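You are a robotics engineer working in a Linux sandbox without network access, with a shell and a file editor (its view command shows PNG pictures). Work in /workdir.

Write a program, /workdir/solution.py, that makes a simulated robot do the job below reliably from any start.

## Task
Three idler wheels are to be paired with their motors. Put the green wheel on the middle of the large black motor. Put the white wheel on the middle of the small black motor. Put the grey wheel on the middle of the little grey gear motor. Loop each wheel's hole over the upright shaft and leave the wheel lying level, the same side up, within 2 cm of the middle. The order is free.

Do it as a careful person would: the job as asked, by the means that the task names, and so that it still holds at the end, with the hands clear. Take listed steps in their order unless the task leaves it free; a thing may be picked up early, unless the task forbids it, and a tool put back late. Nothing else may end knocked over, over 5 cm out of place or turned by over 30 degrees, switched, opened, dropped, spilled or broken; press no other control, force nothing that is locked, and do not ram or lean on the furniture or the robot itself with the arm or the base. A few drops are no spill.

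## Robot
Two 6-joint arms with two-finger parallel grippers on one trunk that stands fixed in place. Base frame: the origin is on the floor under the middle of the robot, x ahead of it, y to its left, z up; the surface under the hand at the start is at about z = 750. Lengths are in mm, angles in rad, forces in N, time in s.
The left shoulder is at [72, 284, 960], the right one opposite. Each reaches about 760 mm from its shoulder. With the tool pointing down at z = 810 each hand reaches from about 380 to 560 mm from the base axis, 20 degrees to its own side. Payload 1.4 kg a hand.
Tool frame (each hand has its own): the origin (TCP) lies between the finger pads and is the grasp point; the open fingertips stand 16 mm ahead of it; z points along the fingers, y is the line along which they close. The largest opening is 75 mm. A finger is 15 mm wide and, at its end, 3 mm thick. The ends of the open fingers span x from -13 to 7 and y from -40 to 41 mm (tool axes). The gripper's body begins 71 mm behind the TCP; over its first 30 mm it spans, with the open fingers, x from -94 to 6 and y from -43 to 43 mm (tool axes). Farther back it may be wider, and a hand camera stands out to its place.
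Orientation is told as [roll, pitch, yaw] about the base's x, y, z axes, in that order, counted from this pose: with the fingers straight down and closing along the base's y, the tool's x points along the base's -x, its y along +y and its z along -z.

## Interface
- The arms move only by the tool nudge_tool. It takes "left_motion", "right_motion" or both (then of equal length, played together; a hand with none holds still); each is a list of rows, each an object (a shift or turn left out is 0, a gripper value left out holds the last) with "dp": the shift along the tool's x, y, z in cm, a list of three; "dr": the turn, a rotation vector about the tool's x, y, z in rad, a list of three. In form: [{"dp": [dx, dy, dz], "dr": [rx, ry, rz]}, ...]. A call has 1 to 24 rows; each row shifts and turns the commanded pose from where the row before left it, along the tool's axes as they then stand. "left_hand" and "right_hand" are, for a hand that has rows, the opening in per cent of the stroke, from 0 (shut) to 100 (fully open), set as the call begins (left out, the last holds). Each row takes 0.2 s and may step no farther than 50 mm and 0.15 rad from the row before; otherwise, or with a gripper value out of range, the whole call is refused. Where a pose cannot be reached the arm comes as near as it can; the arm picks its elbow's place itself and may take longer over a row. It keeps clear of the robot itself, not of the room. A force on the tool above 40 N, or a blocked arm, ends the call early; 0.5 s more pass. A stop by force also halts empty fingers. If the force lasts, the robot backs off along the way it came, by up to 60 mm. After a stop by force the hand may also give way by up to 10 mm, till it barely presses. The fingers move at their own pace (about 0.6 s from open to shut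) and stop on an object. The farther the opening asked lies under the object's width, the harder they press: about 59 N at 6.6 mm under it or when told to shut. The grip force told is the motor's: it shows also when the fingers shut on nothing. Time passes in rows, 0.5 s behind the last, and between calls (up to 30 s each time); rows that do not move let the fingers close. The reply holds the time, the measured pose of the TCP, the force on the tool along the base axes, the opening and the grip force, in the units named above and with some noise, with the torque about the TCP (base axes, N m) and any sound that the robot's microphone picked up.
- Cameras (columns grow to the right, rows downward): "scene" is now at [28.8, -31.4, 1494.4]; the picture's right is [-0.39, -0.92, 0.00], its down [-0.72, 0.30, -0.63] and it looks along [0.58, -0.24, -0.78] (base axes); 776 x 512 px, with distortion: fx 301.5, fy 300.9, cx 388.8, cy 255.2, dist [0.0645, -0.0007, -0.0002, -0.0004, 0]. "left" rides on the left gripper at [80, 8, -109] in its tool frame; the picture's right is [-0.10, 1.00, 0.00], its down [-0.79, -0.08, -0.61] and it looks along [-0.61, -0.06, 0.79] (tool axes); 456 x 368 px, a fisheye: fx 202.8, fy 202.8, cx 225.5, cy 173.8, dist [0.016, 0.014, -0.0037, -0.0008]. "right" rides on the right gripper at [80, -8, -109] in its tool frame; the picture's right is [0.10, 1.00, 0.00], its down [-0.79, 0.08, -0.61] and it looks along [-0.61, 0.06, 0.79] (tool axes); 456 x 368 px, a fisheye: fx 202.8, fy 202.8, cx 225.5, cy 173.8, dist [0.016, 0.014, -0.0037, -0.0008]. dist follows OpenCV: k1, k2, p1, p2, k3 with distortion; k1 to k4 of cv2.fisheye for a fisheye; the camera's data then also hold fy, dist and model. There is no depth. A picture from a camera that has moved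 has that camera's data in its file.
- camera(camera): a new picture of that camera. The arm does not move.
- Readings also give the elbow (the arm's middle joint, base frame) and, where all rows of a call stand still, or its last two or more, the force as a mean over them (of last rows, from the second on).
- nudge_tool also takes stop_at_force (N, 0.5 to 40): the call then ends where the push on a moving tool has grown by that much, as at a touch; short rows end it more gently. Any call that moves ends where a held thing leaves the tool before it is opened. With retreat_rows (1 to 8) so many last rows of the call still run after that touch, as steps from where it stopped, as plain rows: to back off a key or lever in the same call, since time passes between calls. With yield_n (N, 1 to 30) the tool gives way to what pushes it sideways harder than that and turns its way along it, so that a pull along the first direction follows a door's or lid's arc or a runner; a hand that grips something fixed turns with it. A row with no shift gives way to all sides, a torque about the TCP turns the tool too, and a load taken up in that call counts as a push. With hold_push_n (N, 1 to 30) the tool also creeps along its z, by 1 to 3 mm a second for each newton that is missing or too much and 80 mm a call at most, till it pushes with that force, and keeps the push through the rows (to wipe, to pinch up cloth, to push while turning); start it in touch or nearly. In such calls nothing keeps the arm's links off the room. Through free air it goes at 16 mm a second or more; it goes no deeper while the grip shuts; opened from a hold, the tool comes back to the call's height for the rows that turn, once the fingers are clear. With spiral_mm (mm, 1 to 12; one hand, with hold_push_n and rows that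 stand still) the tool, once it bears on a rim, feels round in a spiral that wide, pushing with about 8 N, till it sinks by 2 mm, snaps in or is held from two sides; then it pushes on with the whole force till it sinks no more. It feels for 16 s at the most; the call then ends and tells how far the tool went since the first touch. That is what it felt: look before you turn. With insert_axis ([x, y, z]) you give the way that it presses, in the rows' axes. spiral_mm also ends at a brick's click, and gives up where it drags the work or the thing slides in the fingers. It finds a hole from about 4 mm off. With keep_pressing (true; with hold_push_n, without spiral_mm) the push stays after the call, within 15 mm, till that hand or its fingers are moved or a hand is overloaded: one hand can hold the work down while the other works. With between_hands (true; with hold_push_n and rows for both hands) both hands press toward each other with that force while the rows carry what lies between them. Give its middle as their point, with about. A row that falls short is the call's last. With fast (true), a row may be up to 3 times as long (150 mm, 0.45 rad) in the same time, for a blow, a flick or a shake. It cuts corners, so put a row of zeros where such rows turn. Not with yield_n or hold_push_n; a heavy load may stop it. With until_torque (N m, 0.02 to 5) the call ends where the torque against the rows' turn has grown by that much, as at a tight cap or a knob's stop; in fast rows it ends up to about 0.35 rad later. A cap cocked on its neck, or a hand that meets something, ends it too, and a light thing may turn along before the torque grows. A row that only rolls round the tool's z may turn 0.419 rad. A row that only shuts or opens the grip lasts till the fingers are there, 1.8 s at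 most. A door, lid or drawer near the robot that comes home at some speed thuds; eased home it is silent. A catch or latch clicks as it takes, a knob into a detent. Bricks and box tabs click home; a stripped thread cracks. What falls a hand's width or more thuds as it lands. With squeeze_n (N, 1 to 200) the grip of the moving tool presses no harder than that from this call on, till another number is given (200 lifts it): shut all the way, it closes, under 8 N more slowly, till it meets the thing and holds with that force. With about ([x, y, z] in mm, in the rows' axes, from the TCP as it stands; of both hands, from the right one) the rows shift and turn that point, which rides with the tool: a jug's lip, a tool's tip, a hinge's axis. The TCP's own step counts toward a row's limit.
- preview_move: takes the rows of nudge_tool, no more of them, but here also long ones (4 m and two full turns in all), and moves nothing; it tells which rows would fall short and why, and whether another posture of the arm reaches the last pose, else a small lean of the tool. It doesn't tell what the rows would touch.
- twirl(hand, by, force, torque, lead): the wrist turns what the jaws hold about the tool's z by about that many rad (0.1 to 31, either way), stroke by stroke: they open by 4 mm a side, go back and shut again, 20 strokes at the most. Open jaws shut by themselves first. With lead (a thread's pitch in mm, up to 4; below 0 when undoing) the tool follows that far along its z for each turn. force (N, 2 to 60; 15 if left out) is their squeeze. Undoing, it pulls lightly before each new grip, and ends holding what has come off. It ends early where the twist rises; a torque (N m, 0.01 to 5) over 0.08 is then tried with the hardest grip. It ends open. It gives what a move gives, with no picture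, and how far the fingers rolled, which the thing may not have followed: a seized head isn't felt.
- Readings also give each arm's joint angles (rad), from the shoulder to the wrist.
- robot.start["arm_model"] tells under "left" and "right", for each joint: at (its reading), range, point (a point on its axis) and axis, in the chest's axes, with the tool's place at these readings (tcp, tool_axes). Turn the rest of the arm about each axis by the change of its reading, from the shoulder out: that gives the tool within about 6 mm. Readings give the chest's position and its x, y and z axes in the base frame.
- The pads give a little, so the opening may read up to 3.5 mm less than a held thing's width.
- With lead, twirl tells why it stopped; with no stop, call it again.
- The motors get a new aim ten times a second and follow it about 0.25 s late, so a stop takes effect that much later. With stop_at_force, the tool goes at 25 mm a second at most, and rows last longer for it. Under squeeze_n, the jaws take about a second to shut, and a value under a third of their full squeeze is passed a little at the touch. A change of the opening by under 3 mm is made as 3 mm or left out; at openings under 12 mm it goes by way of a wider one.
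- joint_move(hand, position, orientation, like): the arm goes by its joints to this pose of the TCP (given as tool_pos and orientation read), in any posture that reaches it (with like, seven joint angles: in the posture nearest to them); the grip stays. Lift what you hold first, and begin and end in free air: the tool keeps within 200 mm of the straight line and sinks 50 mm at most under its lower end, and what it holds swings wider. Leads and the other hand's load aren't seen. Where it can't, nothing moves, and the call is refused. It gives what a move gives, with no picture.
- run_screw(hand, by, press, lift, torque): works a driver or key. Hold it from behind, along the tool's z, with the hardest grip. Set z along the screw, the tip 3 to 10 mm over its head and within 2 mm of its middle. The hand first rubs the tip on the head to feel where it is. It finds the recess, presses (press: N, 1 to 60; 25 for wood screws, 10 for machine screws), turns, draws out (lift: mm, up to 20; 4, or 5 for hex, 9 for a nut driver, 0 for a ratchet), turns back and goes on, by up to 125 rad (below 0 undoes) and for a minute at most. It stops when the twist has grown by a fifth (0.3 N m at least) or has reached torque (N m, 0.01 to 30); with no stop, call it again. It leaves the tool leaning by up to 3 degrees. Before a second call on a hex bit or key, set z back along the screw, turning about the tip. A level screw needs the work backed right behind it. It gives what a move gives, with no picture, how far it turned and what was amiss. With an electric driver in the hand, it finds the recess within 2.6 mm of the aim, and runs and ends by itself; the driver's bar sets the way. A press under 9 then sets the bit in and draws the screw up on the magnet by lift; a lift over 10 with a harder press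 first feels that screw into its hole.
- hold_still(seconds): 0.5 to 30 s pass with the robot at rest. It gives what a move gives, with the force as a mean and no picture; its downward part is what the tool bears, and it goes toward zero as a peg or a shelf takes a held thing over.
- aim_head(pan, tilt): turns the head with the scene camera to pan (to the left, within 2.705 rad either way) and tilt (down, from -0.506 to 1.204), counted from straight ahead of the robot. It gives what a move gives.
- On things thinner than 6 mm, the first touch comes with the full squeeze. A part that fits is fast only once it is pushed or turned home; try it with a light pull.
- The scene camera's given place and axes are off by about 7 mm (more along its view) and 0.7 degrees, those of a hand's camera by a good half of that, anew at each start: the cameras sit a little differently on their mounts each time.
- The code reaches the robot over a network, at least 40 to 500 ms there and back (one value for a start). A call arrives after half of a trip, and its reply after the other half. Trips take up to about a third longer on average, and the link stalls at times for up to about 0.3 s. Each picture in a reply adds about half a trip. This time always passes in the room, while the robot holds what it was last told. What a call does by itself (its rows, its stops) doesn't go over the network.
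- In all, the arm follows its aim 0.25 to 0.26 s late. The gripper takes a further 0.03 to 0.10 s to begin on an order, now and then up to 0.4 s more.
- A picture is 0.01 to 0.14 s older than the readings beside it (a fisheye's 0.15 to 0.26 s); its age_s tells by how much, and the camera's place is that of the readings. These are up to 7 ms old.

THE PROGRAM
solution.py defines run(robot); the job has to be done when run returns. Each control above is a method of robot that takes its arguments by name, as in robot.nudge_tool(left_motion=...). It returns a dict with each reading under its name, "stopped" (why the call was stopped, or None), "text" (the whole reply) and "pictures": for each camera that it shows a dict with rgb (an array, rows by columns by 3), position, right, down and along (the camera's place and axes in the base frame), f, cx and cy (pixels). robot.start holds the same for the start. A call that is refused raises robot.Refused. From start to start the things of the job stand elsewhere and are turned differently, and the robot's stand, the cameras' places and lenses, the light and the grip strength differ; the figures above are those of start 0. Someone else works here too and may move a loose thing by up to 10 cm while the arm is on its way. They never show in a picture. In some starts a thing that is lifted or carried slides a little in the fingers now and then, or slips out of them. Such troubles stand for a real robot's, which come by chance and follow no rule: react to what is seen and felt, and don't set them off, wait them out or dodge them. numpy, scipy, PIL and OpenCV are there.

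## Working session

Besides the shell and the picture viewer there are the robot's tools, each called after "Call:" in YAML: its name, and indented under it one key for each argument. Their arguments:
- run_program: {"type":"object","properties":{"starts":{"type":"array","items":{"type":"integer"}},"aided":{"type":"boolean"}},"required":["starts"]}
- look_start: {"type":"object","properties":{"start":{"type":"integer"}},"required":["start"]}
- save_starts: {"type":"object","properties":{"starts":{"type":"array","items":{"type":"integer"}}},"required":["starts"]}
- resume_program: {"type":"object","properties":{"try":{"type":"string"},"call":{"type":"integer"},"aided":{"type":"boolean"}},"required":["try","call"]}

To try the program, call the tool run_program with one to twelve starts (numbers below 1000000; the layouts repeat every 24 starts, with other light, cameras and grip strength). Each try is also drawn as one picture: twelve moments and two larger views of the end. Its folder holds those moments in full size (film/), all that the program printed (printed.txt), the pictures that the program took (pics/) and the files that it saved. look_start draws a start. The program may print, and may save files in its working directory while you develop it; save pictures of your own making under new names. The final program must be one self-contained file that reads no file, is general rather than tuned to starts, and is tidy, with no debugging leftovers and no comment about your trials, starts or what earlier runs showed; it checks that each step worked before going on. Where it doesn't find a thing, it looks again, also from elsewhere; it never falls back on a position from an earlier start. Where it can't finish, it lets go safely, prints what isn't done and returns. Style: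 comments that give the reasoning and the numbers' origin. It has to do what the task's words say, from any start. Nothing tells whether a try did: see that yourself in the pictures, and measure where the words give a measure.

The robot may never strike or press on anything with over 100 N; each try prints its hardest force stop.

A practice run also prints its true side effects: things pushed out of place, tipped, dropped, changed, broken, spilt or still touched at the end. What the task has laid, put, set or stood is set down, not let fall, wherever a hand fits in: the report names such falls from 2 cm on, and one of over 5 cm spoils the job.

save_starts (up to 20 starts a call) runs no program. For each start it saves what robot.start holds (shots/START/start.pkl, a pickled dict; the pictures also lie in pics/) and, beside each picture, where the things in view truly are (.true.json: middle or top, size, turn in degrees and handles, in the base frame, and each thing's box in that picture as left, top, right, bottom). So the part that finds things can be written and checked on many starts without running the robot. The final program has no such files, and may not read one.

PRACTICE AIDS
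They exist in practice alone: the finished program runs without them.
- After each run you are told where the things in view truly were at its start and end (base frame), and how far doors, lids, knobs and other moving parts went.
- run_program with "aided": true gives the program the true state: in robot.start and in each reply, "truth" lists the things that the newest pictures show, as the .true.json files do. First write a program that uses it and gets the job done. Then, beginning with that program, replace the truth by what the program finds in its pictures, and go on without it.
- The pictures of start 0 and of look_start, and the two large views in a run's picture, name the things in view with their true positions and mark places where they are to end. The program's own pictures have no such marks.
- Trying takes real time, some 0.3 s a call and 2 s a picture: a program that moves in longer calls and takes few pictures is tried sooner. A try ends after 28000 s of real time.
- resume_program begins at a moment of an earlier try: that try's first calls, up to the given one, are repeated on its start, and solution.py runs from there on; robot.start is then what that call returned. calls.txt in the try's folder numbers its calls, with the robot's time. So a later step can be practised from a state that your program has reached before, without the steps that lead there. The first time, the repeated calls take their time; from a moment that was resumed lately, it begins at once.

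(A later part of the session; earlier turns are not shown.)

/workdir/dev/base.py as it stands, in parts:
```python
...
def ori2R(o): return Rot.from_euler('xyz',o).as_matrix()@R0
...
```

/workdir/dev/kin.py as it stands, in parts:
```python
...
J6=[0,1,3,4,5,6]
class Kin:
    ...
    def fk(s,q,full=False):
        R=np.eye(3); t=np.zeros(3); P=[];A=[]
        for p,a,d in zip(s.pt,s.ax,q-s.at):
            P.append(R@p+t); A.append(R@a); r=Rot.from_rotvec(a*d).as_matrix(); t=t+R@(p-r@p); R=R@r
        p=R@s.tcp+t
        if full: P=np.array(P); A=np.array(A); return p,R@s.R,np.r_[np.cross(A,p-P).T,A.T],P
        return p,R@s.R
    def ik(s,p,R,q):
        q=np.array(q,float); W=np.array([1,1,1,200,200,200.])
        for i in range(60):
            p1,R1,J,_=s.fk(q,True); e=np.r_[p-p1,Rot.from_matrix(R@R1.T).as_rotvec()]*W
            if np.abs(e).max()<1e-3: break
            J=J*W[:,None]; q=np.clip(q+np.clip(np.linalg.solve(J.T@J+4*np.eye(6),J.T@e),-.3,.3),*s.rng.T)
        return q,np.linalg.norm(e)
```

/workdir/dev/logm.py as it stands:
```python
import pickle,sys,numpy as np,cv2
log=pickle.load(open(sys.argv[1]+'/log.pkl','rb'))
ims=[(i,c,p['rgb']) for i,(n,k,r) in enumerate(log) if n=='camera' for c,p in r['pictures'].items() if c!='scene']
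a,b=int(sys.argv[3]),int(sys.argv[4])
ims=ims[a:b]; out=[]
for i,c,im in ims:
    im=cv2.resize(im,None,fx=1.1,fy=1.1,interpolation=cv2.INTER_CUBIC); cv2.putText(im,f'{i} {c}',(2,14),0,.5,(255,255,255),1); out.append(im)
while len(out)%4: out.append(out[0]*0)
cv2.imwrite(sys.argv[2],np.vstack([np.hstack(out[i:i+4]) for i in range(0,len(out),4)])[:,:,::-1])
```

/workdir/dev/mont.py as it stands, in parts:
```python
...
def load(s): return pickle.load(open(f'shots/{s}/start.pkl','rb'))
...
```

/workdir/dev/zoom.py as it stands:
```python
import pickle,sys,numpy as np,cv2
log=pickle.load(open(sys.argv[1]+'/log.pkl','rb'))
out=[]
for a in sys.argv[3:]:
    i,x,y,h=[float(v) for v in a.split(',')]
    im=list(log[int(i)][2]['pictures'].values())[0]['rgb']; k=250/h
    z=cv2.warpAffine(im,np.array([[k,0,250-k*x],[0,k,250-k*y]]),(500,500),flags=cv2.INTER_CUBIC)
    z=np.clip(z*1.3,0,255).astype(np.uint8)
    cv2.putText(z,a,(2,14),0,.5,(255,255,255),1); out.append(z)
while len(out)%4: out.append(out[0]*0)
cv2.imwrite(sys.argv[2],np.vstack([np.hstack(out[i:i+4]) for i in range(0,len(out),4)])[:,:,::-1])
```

```bash
cd /workdir; grep -v '^pose' runs/005_start2/printed.txt | cut -c1-200 | head -120; grep '^pose' runs/005_start2/printed.txt | head -22;  python3 dev/logm.py runs/005_start2 dev/m0.png 0 15
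```

```text
find grey idler wheel 0.7425302679963143 0.8962588936778806 [431.65 153.49 756.85]
find grey idler wheel 0.821603376266422 0.8639316249190411 [429.71 152.67 755.18]
20 [ 2.31 -0.61 21.03] [0.4, 0.6, 2.3]
14 [ 1.41  0.09 15.43] [-0.5, -0.1, 2.6]
9 [ 1.31 -0.01 10.33] [-0.6, 0.3, 2.0]
6 [ 0.51 -0.01  6.53] [-0.2, 0.4, 1.7]
3 [ 0.41 -0.31  4.83] [0.9, 1.1, 2.2]
1 [1.21 0.09 3.03] [0.5, -0.4, 1.4]
-1 [ 1.11 -0.31  2.53] [0.5, 0.6, 4.2]
-3 [ 1.11 -0.81  2.33] [-1.3, 0.4, 5.4]
-5 [ 1.21 -0.31  1.93] [-1.9, 0.3, 10.7]
find grey idler wheel 0.7539008409904734 0.7929127042775855 [427.83 152.12 754.48]
clock: 45.3
left_tool_pos: [428.1, 153.7, 773.5]
left_orientation: [0.005, -0.626, -0.368]
left_ft_force: [-2.2, 1.4, 7.2]
left_mean force: [-2.05, 0.73, 6.07]
left_ft_torque: [0.03, 0.0, 0.01]
left_finger_gap: 53.0
left_gripper_force: 26.4
left_joint angles: [0.384, 0.468, 0.0, 2.267, -0.22, 1.585,
ramp 0.0 [ 0.02 -0.86 -0.84 -0.59  0.03  0.04] pose [559.3 149.6 864.1] [ -0.   -35.12 -17.19] true [551.0, 156.0, 845.0] 174.0 1 d [-10.21   6.99  -5.83]
ramp 0.125 [ 0.14 -0.57 -0.32 -0.08  0.2   0.04] pose [559.6 149.  863.6] [  0.11 -34.72 -17.3 ] true [551.0, 156.0, 845.0] 174.0 1 d [-10.42   7.54  -5.32]
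ramp 0.25 [ 0.37 -0.57 -0.32 -0.08  0.2   0.04] pose [559.1 147.2 863.2] [  0.23 -34.72 -17.48] true [551.0, 156.0, 845.0] 174.0 1 d [-9.93  9.33 -4.92]
ramp 0.375 [ 0.37 -0.57 -0.32 -0.08  0.2   0.04] pose [559.2 147.4 863.5] [  0.11 -34.78 -17.36] true [551.0, 156.0, 845.0] 174.0 1 d [-10.04   9.15  -5.22]
ramp 0.5 [ 0.42 -0.29 -0.21  0.21  0.49  0.32] pose [558.  147.9 860.7] [  0.29 -34.21 -17.19] true [550.0, 157.0, 842.0] 175.0 2 d [-9.72  9.57 -5.4 ]
ramp 0.625 [0.42 0.06 0.25 0.61 0.49 0.44] pose [558.4 147.2 860.3] [  0.23 -34.03 -17.07] true [550.0, 155.0, 842.0] 175.0 2 d [-10.08   8.27  -5.  ]
ramp 0.75 [0.54 0.06 0.25 0.5  0.49 0.44] pose [558.1 146.5 860.3] [  0.17 -34.09 -17.19] true [550.0, 155.0, 842.0] 175.0 2 d [-9.79  8.98 -5.  ]
ramp 0.875 [0.65 0.12 0.25 0.5  0.6  0.55] pose [557.9 145.6 859.8] [  0.23 -34.03 -17.19] true [550.0, 155.0, 842.0] 175.0 2 d [-9.58  9.87 -4.5 ]
ramp 1.0 [0.94 0.46 0.48 0.9  0.83 0.61] pose [556.3 144.3 856.9] [  0.4  -33.52 -17.3 ] true [548.0, 154.0, 839.0] 175.0 3 d [-9.88 10.1  -4.58]
ramp 1.125 [0.94 0.46 0.48 0.9  0.89 0.84] pose [556.3 144.1 856.9] [  0.29 -33.52 -17.07] true [548.0, 153.0, 839.0] 175.0 3 d [-9.87  9.32 -4.58]
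ramp 1.25 [1.05 0.46 0.48 0.9  0.89 0.95] pose [555.8 143.3 857. ] [  0.29 -33.52 -17.07] true [548.0, 153.0, 839.0] 175.0 3 d [-9.37 10.12 -4.68]
ramp 1.375 [1.17 0.52 0.48 0.9  0.89 1.01] pose [555.7 142.3 856.9] [  0.17 -33.52 -17.07] true [548.0, 152.0, 839.0] 175.0 3 d [-9.26 10.14 -4.58]
ramp 1.5 [1.34 0.86 0.99 1.53 1.29 1.36] pose [554.9 141.4 855.4] [  0.29 -33.   -16.9 ] true [547.0, 151.0, 837.0] 175.0 3 d [-9.36  9.98 -5.07]
ramp 1.625 [1.46 0.92 0.99 1.53 1.29 1.41] pose [554.8 140.7 855. ] [  0.29 -32.89 -16.9 ] true [546.0, 150.0, 837.0] 175.0 3 d [-10.23   9.67  -4.67]
ramp 1.75 [1.57 0.92 0.99 1.53 1.29 1.53] pose [554.3 139.8 855.1] [  0.29 -32.89 -16.79] true [546.0, 149.0, 837.0] 175.0 3 d [-9.73  9.57 -4.77]
ramp 1.875 [1.63 0.92 0.99 1.53 1.4  1.64] pose [554.1 138.9 855.1] [  0.29 -32.89 -16.79] true [546.0, 149.0, 837.0] 175.0 3 d [-9.53 10.47 -4.77]
ramp 2.0 [1.74 0.92 0.99 1.53 1.52 1.76] pose [553.9 137.6 855.1] [  0.29 -33.   -16.79] true [546.0, 148.0, 837.0] 175.0 3 d [-9.36 10.78 -4.77]
ramp 2.0 [1.74 0.92 0.99 1.53 1.52 1.76] pose [553.8 137.6 855. ] [  0.29 -33.   -16.79] true [546.0, 147.0, 837.0] 175.0 3 d [-9.26  9.78 -4.67]
ramp 1.875 [1.74 0.92 0.99 1.53 1.52 1.76] pose [553.8 137.9 855. ] [  0.29 -32.89 -16.79] true [546.0, 147.0, 837.0] 175.0 3 d [-9.23  9.47 -4.67]
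ramp 1.75 [1.74 0.92 0.99 1.53 1.52 1.76] pose [553.8 138.3 855. ] [  0.29 -32.89 -16.79] true [546.0, 147.0, 837.0] 175.0 3 d [-9.23  9.07 -4.67]
ramp 1.625 [1.74 0.92 0.99 1.53 1.52 1.76] pose [553.8 138.3 855. ] [  0.29 -32.89 -16.79] true [546.0, 147.0, 837.0] 175.0 3 d [-9.23  9.07 -4.67]
ramp 1.5 [1.63 0.92 0.99 1.53 1.4  1.76] pose [554.1 139.  855. ] [  0.29 -32.89 -16.67] true [546.0, 147.0, 837.0] 175.0 3 d [-9.53  8.37 -4.67]
ramp 1.375 [1.63 0.92 1.17 1.59 1.52 1.76] pose [554.8 139.3 855.8] [  0.29 -33.   -16.67] true [546.0, 147.0, 838.0] 175.0 3 d [-10.26   8.07  -4.47]
ramp 1.25 [1.57 0.92 1.39 1.82 1.4  1.76] pose [555.6 139.8 856.7] [  0.29 -33.12 -16.62] true [547.0, 147.0, 838.0] 175.0 3 d [-10.08   7.58  -5.37]
ramp 1.125 [1.46 0.92 0.99 1.19 1.4  1.36] pose [556.1 140.3 855.6] [  0.52 -33.29 -17.02] true [547.0, 147.0, 837.0] 175.0 3 d [-10.63   7.06  -5.28]
ramp 1.0 [1.46 0.92 0.99 1.3  1.4  1.36] pose [555.7 140.8 855.5] [  0.52 -33.12 -16.96] true [547.0, 148.0, 837.0] 175.0 3 d [-10.2    7.54  -5.17]
ramp 0.875 [1.34 0.92 0.99 1.3  1.4  1.36] pose [555.8 141.5 855.5] [  0.52 -33.12 -16.96] true [547.0, 148.0, 837.0] 175.0 3 d [-10.3    6.84  -5.17]
ramp 0.75 [1.05 0.92 0.65 0.73 1.23 1.36] pose [557.4 143.1 854.9] [  0.29 -33.52 -16.73] true [548.0, 150.0, 836.0] 175.0 3 d [-10.97   7.31  -5.58]
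ramp 0.625 [1.05 0.92 0.65 0.73 1.23 1.24] pose [557.3 143.8 854.5] [  0.4  -33.46 -16.67] true [548.0, 151.0, 836.0] 175.0 3 d [-10.87   7.58  -5.18]
ramp 0.5 [0.94 0.92 0.65 0.73 1.23 1.24] pose [557.4 144.1 854.7] [  0.4  -33.46 -16.67] true [548.0, 151.0, 836.0] 175.0 3 d [-10.97   7.28  -5.38]
ramp 0.375 [0.65 0.86 0.65 0.61 0.83 0.73] pose [558.3 145.5 855.2] [  0.23 -33.58 -16.9 ] true [549.0, 152.0, 836.0] 175.0 2 d [-10.88   6.93  -5.88]
ramp 0.25 [0.65 0.86 0.65 0.61 0.83 0.84] pose [558.2 145.6 855.2] [  0.23 -33.58 -16.9 ] true [549.0, 153.0, 836.0] 175.0 2 d [-10.78   7.83  -5.88]
ramp 0.125 [0.54 0.86 0.65 0.61 0.72 0.61] pose [558.7 147.1 855.4] [  0.23 -33.58 -16.9 ] true [550.0, 154.0, 836.0] 175.0 2 d [-10.28   7.33  -6.08]
ramp 0.0 [0.42 0.86 0.65 0.61 0.43 0.32] pose [558.8 147.2 855.7] [  0.11 -33.63 -17.19] true [550.0, 154.0, 836.0] 175.0 2 d [-10.38   7.26  -6.39]
ramp -0.125 [0.25 0.86 0.36 0.21 0.32 0.27] pose [559.1 148.6 854.7] [  0.17 -33.69 -17.13] true [550.0, 156.0, 835.0] 175.0 2 d [-10.7    7.86  -6.39]
ramp -0.25 [0.14 0.86 0.36 0.33 0.32 0.27] pose [559.3 149.4 854.6] [  0.11 -33.69 -17.13] true [550.0, 156.0, 835.0] 175.0 2 d [-10.9    7.07  -6.29]
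ramp -0.375 [ 0.02  0.52 -0.15  0.21  0.32  0.15] pose [557.8 150.9 854.6] [  0.17 -33.63 -17.02] true [549.0, 158.0, 835.0] 175.0 3 d [-10.39   7.55  -6.29]
ramp -0.5 [-0.15  0.46 -0.15  0.21 -0.09 -0.08] pose [558.3 152.3 854.9] [  0.   -33.58 -17.02] true [549.0, 159.0, 835.0] 175.0 3 d [-10.87   7.18  -6.58]
ramp -0.625 [-0.44  0.46 -0.15  0.1  -0.37 -0.25] pose [559.2 153.5 855.2] [ -0.29 -33.69 -17.02] true [550.0, 160.0, 836.0] 175.0 2 d [-10.77   7.04  -5.89]
ramp -0.75 [-0.66  0.06 -0.84 -0.48 -0.49 -0.76] pose [559.3 155.  855.9] [ -0.   -34.09 -17.48] true [550.0, 162.0, 836.0] 174.0 2 d [-10.98   7.53  -6.6 ]
ramp -0.875 [-0.66  0.06 -0.84 -0.48 -0.37 -0.76] pose [559.  155.3 855.5] [  0.11 -33.98 -17.42] true [550.0, 162.0, 836.0] 174.0 2 d [-10.66   7.2   -6.2 ]
ramp -1.0 [-0.66  0.06 -0.84 -0.48 -0.37 -0.76] pose [559.1 155.3 855.9] [  0.11 -33.98 -17.42] true [550.0, 162.0, 836.0] 174.0 2 d [-10.76   7.2   -6.6 ]
ramp -1.125 [-0.72 -0.06 -0.84 -0.48 -0.49 -0.88] pose [559.5 156.5 856.5] [  0.11 -34.09 -17.53] true [550.0, 163.0, 837.0] 174.0 2 d [-11.18   7.01  -6.2 ]
ramp -1.25 [-0.95 -0.57 -1.53 -1.28 -0.72 -0.88] pose [559.9 157.7 858. ] [ -0.11 -34.66 -17.3 ] true [551.0, 164.0, 838.0] 174.0 1 d [-10.7    6.89  -6.72]
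ramp -1.375 [-1.12 -0.69 -1.7  -1.39 -0.89 -1.34] pose [559.9 158.5 858.4] [  0.   -34.78 -17.7 ] true [551.0, 165.0, 838.0] 174.0 1 d [-10.73   7.08  -7.12]
ramp -1.5 [-1.12 -0.69 -1.7  -1.39 -1.   -1.34] pose [559.9 159.3 858. ] [  0.   -34.72 -17.59] true [551.0, 166.0, 838.0] 174.0 1 d [-10.71   7.28  -6.72]
ramp -1.625 [-1.24 -0.69 -1.7  -1.39 -1.   -1.45] pose [560.5 160.4 858.4] [ -0.   -34.78 -17.59] true [551.0, 167.0, 839.0] 174.0 1 d [-11.33   7.18  -6.12]
ramp -1.75 [-1.47 -0.74 -1.7  -1.39 -1.12 -1.57] pose [560.5 161.1 858.8] [ -0.   -34.78 -17.59] true [552.0, 167.0, 839.0] 174.0 1 d [-10.33   6.48  -6.52]
ramp -1.875 [-1.75 -0.97 -1.81 -1.57 -1.8  -1.85] pose [561.7 162.6 860.4] [ -0.52 -35.12 -17.59] true [553.0, 169.0, 840.0] 174.0 1 d [-10.57   7.11  -7.13]
ramp -2.0 [-1.87 -0.97 -1.81 -1.57 -1.8  -1.85] pose [561.5 163.4 860.8] [ -0.52 -35.18 -17.48] true [553.0, 169.0, 841.0] 174.0 1 d [-10.38   6.31  -6.54]
ramp -2.0 [-1.87 -1.09 -1.81 -1.57 -1.8  -1.85] pose [561.5 163.4 860.8] [ -0.52 -35.18 -17.48] true [553.0, 169.0, 841.0] 174.0 1 d [-10.38   6.31  -6.54]
ramp -1.875 [-1.87 -1.09 -1.81 -1.57 -1.69 -1.74] pose [561.6 162.7 861.4] [ -0.52 -35.18 -17.59] true [553.0, 169.0, 841.0] 174.0 1 d [-10.48   7.01  -7.14]
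ramp -1.75 [-1.75 -1.09 -1.81 -1.57 -1.69 -1.74] pose [561.5 162.5 861.1] [ -0.52 -35.18 -17.59] true [553.0, 170.0, 841.0] 174.0 1 d [-10.38   8.21  -6.84]
ramp -1.625 [-1.75 -1.09 -2.04 -1.68 -1.69 -1.74] pose [561.  162.3 860.7] [ -0.52 -35.18 -17.59] true [552.0, 170.0, 841.0] 174.0 1 d [-10.88   8.41  -6.44]
ramp -1.5 [-1.64 -1.09 -2.1  -1.79 -1.69 -1.74] pose [560.2 161.7 859.9] [ -0.52 -35.12 -17.7 ] true [552.0, 170.0, 840.0] 174.0 1 d [-10.07   9.01  -6.63]
ramp -1.375 [-1.52 -1.09 -2.22 -1.79 -1.69 -1.74] pose [559.9 160.9 859.7] [ -0.52 -35.12 -17.7 ] true [552.0, 170.0, 840.0] 174.0 1 d [-9.77  9.81 -6.43]
ramp -1.25 [-1.47 -1.14 -1.7  -1.11 -1.29 -1.34] pose [560.  160.3 861.7] [ -0.29 -34.89 -17.48] true [552.0, 169.0, 842.0] 174.0 1 d [-9.84  9.34 -6.43]
ramp -1.125 [-1.35 -1.09 -1.7  -1.16 -1.29 -1.34] pose [560.  159.7 861.8] [ -0.34 -35.01 -17.53] true [552.0, 169.0, 842.0] 174.0 1 d [-9.86  9.96 -6.53]
ramp -1.0 [-1.12 -1.09 -1.7  -0.99 -1.12 -1.34] pose [559.2 158.6 861.1] [ -0.17 -34.78 -17.7 ] true [551.0, 168.0, 842.0] 174.0 1 d [-10.01  10.02  -5.82]
ramp -0.875 [-1.07 -1.09 -1.7  -0.99 -1.12 -1.34] pose [558.8 157.9 861.2] [ -0.17 -34.78 -17.7 ] true [551.0, 167.0, 842.0] 174.0 1 d [-9.61  9.72 -5.92]
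ramp -0.75 [-0.95 -1.09 -1.7  -0.99 -0.89 -1.17] pose [558.6 157.  861.1] [ -0.11 -34.78 -17.59] true [551.0, 166.0, 842.0] 174.0 1 d [-9.42  9.6  -5.82]
ramp -0.625 [-0.72 -1.09 -1.64 -0.99 -0.77 -0.94] pose [558.7 156.  861.3] [ -0.11 -34.78 -17.59] true [550.0, 165.0, 842.0] 174.0 1 d [-10.52   9.6   -6.02]
ramp -0.5 [-0.66 -1.09 -1.64 -0.99 -0.72 -0.88] pose [558.2 154.7 861.3] [ -0.11 -34.78 -17.59] true [550.0, 164.0, 842.0] 174.0 1 d [-10.02   9.9   -6.02]
ramp -0.375 [-0.55 -1.09 -0.95 -0.3  -0.6  -0.48] pose [559.2 153.3 864.5] [ -0.29 -34.78 -17.19] true [551.0, 163.0, 845.0] 175.0 1 d [-10.01  10.32  -6.22]
ramp -0.25 [-0.44 -0.97 -0.95 -0.42 -0.6  -0.36] pose [559.1 152.8 864.3] [ -0.29 -34.78 -17.19] true [551.0, 162.0, 845.0] 175.0 1 d [-9.91  9.82 -6.02]
ramp -0.125 [-0.26 -0.97 -0.95 -0.42 -0.37 -0.25] pose [558.6 151.1 864. ] [ -0.29 -34.89 -17.19] true [551.0, 160.0, 845.0] 175.0 1 d [-9.44  9.53 -5.73]
ramp 0.0 [-0.15 -0.74 -0.61  0.1  -0.37 -0.13] pose [557.5 151.1 862.8] [ -0.29 -34.38 -17.19] true [549.0, 160.0, 844.0] 175.0 2 d [-10.22   9.5   -5.51]
ramp 0.125 [-0.03 -0.74 -0.61  0.1  -0.37 -0.13] pose [557.5 150.6 863. ] [ -0.29 -34.38 -17.3 ] true [549.0, 160.0, 844.0] 175.0 2 d [-10.22  10.    -5.71]
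ramp 0.25 [-0.03 -0.69 -0.61  0.1  -0.37 -0.13] pose [557.4 150.2 862.2] [ -0.29 -34.26 -17.3 ] true [549.0, 159.0, 844.0] 174.0 2 d [-10.1    9.39  -4.9 ]
ramp 0.375 [ 0.14 -0.69 -0.55  0.21  0.2   0.27] pose [557.4 149.6 862.5] [  0.11 -34.32 -17.07] true [549.0, 159.0, 844.0] 175.0 2 d [-10.14   9.91  -5.21]
ramp 0.5 [ 0.25 -0.69 -0.55  0.1   0.32  0.27] pose [556.9 148.6 862.1] [  0.11 -34.32 -17.19] true [549.0, 158.0, 843.0] 175.0 2 d [-9.64  9.91 -5.81]
ramp 0.625 [ 0.37 -0.46 -0.55  0.1   0.2   0.27] pose [556.5 148.2 860.3] [  0.   -34.09 -17.19] true [548.0, 158.0, 841.0] 175.0 2 d [-10.18  10.32  -6.  ]
ramp 0.75 [0.54 0.12 0.48 0.78 0.6  0.61] pose [557.8 146.6 859.7] [  0.23 -33.8  -17.02] true [549.0, 156.0, 841.0] 175.0 2 d [-10.43   9.85  -5.39]
ramp 0.875 [0.65 0.23 0.48 0.73 0.6  0.61] pose [558.  146.2 859.6] [  0.17 -33.92 -17.02] true [550.0, 156.0, 841.0] 175.0 2 d [-9.65 10.27 -5.29]
ramp 1.0 [0.77 0.35 0.59 1.19 0.83 0.61] pose [556.3 145.6 857.9] [  0.4  -33.4  -17.19] true [548.0, 155.0, 840.0] 175.0 3 d [-9.85  9.79 -4.58]
pose [419.5 156.4 797.8] [  0.34 -33.4  -21.14] true [412.0, 167.0, 779.0] 171.0 3 d [-9.02 11.11 -5.48]
pose [559.3 149.7 864. ] [  0.   -35.01 -17.19] true [551.0, 156.0, 845.0] 174.0 1 d [-10.18   6.88  -5.73]
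pose [539.7 106.7 876. ] [ -0.17 -24.24 -11.29] true [530.0, 117.0, 861.0] -179.0 12 d [-9.16 10.23 -1.59]
pose [635.5 231.2 904.8] [ -0.11 -39.53   7.91] true [627.0, 232.0, 884.0] -161.0 4 d [-11.49   0.41  -7.73]
pose [521.5 -12.5 874. ] [  0.23 -42.17 -26.01] true [519.0, 1.0, 851.0] 166.0 6 d [ -5.76  15.04 -10.08]
pose [475.6 338.9 882.6] [  0.17 -34.84   2.46] true [466.0, 337.0, 864.0] -166.0 1 d [-11.53  -2.02  -5.32]
pose [397.3 112.2 903.4] [  0.   -37.18 -25.1 ] true [391.0, 123.0, 883.0] 167.0 1 d [-8.54 11.85 -7.21]
pose [511.3 387.1 910.6] [  0.52 -45.09  15.53] true [505.0, 382.0, 889.0] -153.0 9 d [-10.38  -6.35  -8.88]
pose [568.7 151.3 917.8] [  0.4  -26.53 -15.3 ] true [558.0, 160.0, 902.0] 177.0 9 d [-10.71   8.62  -2.38]
pose [496.8 205.5 918.7] [  0.06 -42.11 -16.79] true [489.0, 210.0, 897.0] 175.0 6 d [-11.25   5.53  -8.77]
pose [534.3 131.5 891.8] [  0.23 -36.9  -23.61] true [527.0, 142.0, 872.0] 168.0 1 d [-9.52 11.42 -6.6 ]
pose [584.7  64.8 876.8] [  0.   -37.41 -13.01] true [578.0, 76.0, 856.0] 179.0 1 d [-9.16 11.77 -7.62]
pose [566.1  79.3 865.2] [ -0.   -41.88 -28.88] true [560.0, 89.0, 842.0] 163.0 6 d [ -9.2   11.41 -10.26]
pose [462.4 199.7 877. ] [ -0.29 -40.28 -28.71] true [455.0, 205.0, 856.0] 163.0 5 d [-10.16   6.88  -7.97]
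pose [484.8 100.8 907. ] [ -0.17 -25.38 -32.2 ] true [477.0, 114.0, 892.0] 160.0 10 d [-7.55 13.08 -1.59]
pose [537.5  73.9 894.7] [  0.29 -44.29 -38.9 ] true [533.0, 84.0, 872.0] 153.0 9 d [-7.72 12.62 -9.92]
pose [570.4 372.9 930.8] [  0.   -33.29   7.62] true [560.0, 369.0, 913.0] -161.0 3 d [-11.96  -4.11  -4.48]
pose [531.7 251.9 919.4] [  0.   -44.52  -6.99] true [525.0, 255.0, 896.0] -175.0 9 d [-10.8    3.6  -10.64]
pose [594.7 191.7 919.2] [  0.   -35.41 -14.21] true [586.0, 199.0, 900.0] 178.0 1 d [-10.7    7.81  -5.94]
pose [598.8 282.3 868.5] [  0.23 -43.03   5.33] true [591.0, 282.0, 846.0] -163.0 7 d [-11.58  -0.7   -9.63]
pose [629.5 376.  923.8] [ -0.97 -29.11  22.29] true [598.0, 369.0, 882.0] -146.0 11 d [-32.13  -7.04 -28.4 ]
pose [547.3   8.3 901.2] [  3.61 -48.47 -23.2 ] true [545.0, 20.0, 876.0] 171.0 13 d [ -7.18  12.97 -12.77]
```

View /workdir/dev/m0.png

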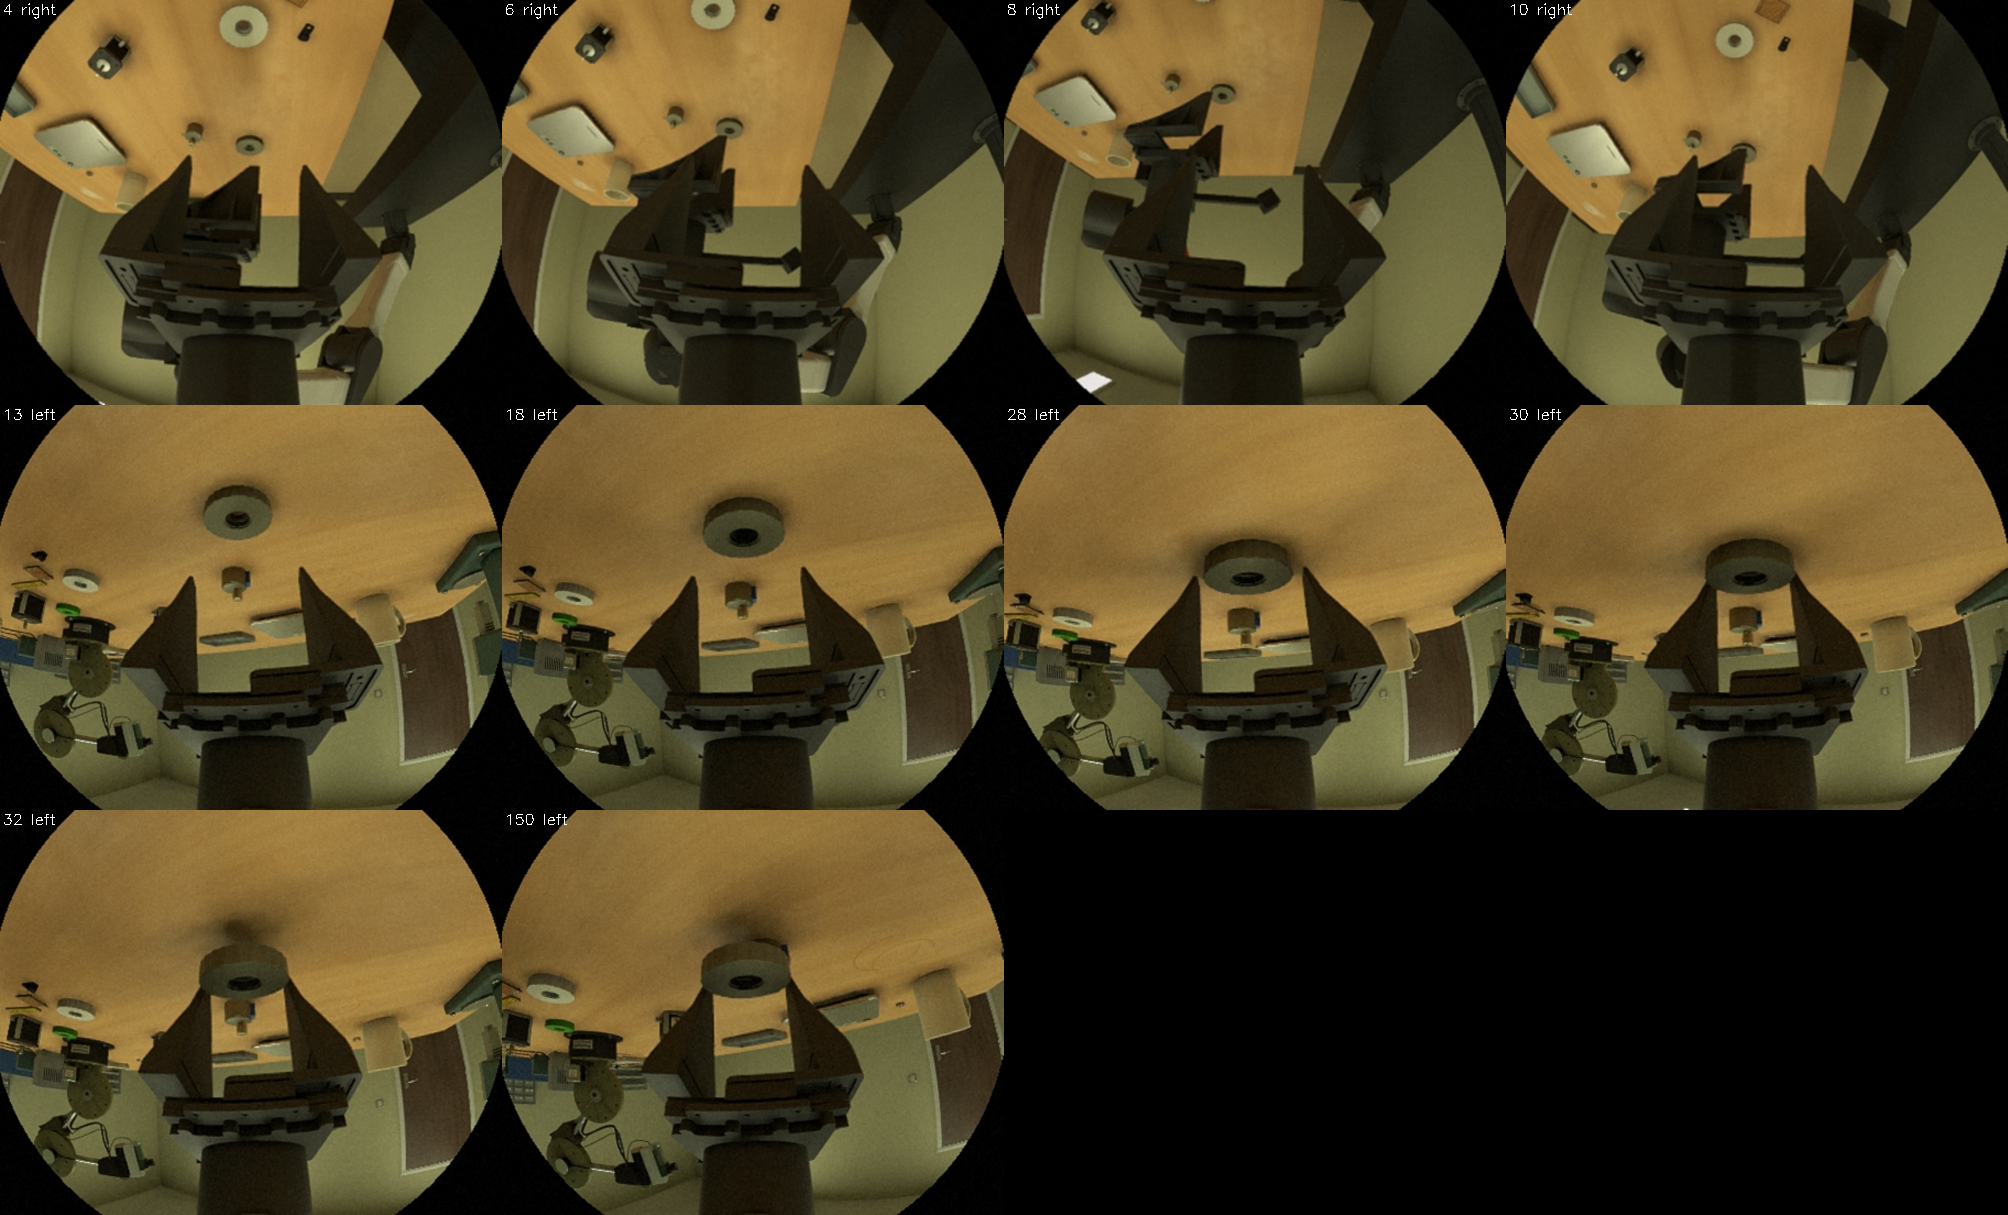

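```bash
cd /workdir; cat > dev/errm.py <<'E'
import pickle,sys
sys.path.insert(0,'dev')
from kin import *; from base import *
from scipy.optimize import least_squares
np.set_printoptions(precision=2,suppress=True,linewidth=200)
log=pickle.load(open(sys.argv[1]+'/log.pkl','rb')); st=log[0][2]; h='left'; K=Kin(st,h)
D=[]
play=np.zeros(6); ql=None
for i,(n,k,r) in enumerate(log):
    if n!='nudge_tool' or i<31 or i>147: continue
    t=[t for t in r['truth'] if t['name']=='grey idler wheel'][0]
    q=np.array(r[h+'_joint angles'])[J6]; p=np.array(r[h+'_tool_pos']); R=ori2R(r[h+'_orientation'])
    q,_=K.ik(p,R,q)
    if np.linalg.norm(t['centre']-p)>35: ql=q; continue
    D.append((q,np.array(t['centre']),t['yaw'],t['tilt'],i))
def model(x,mode,b=np.radians(0.2)):
    out=[];play=np.zeros(6);ql=D[0][0]
    for q,c,yaw,tilt,i in D:
        play=np.clip(play+(q-ql)/b,-1,1); ql=q
        dq=x[3:9].copy()
        p,R,J,P=K.fk(q,True)
        if mode>0: dq+=x[9:15]*play
        if mode>1:
            com=P[5]; Jc=np.cross(J[3:].T,com-P)[:,2]; Jc[3:]=J[2,3:]; dq[1:5]+=x[15:19]*Jc[1:5]/400
        p,R=K.fk(q+np.radians(dq)); out.append(p+R@x[:3]-c)
    return np.array(out)
for mode in range(3):
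    r=least_squares(lambda x:np.r_[model(x,mode).ravel(),x[3:]*0.1,(x[:3]-[9,0,10])*0.2],np.zeros(19)); e=model(r.x,mode)
    print(mode,r.x,'rms',e.std(0),'max',np.abs(e).max(0))
E
python3 dev/errm.py runs/005_start2; python3 dev/zoom.py runs/005_start2 dev/m0.png 8,215,170,60 6,240,225,45 4,205,180,45 6,195,160,45 28,222,150,60 30,222,150,60 32,222,145,60 150,222,145,60
```

```text
0 [11.48  0.45 10.85 -1.11  0.12  0.05  1.62 -2.22 -1.66  0.    0.    0.    0.    0.    0.    0.    0.    0.    0.  ] rms [0.62 2.43 1.22] max [2.01 7.99 3.23]
1 [11.21  0.62 10.18 -0.84  0.35 -0.2   1.84 -1.73 -2.29 -0.27 -0.06  0.05  0.   -0.25  0.3   0.    0.    0.    0.  ] rms [0.57 1.67 1.02] max [1.7  5.21 3.83]
2 [10.75  0.35 11.51 -0.77  1.   -1.08  1.86 -1.14 -1.29 -0.27 -0.04  0.07  0.11 -0.25  0.29  0.28  0.26 -5.89 -2.76] rms [0.48 1.67 0.56] max [1.31 5.34 2.3 ]
```

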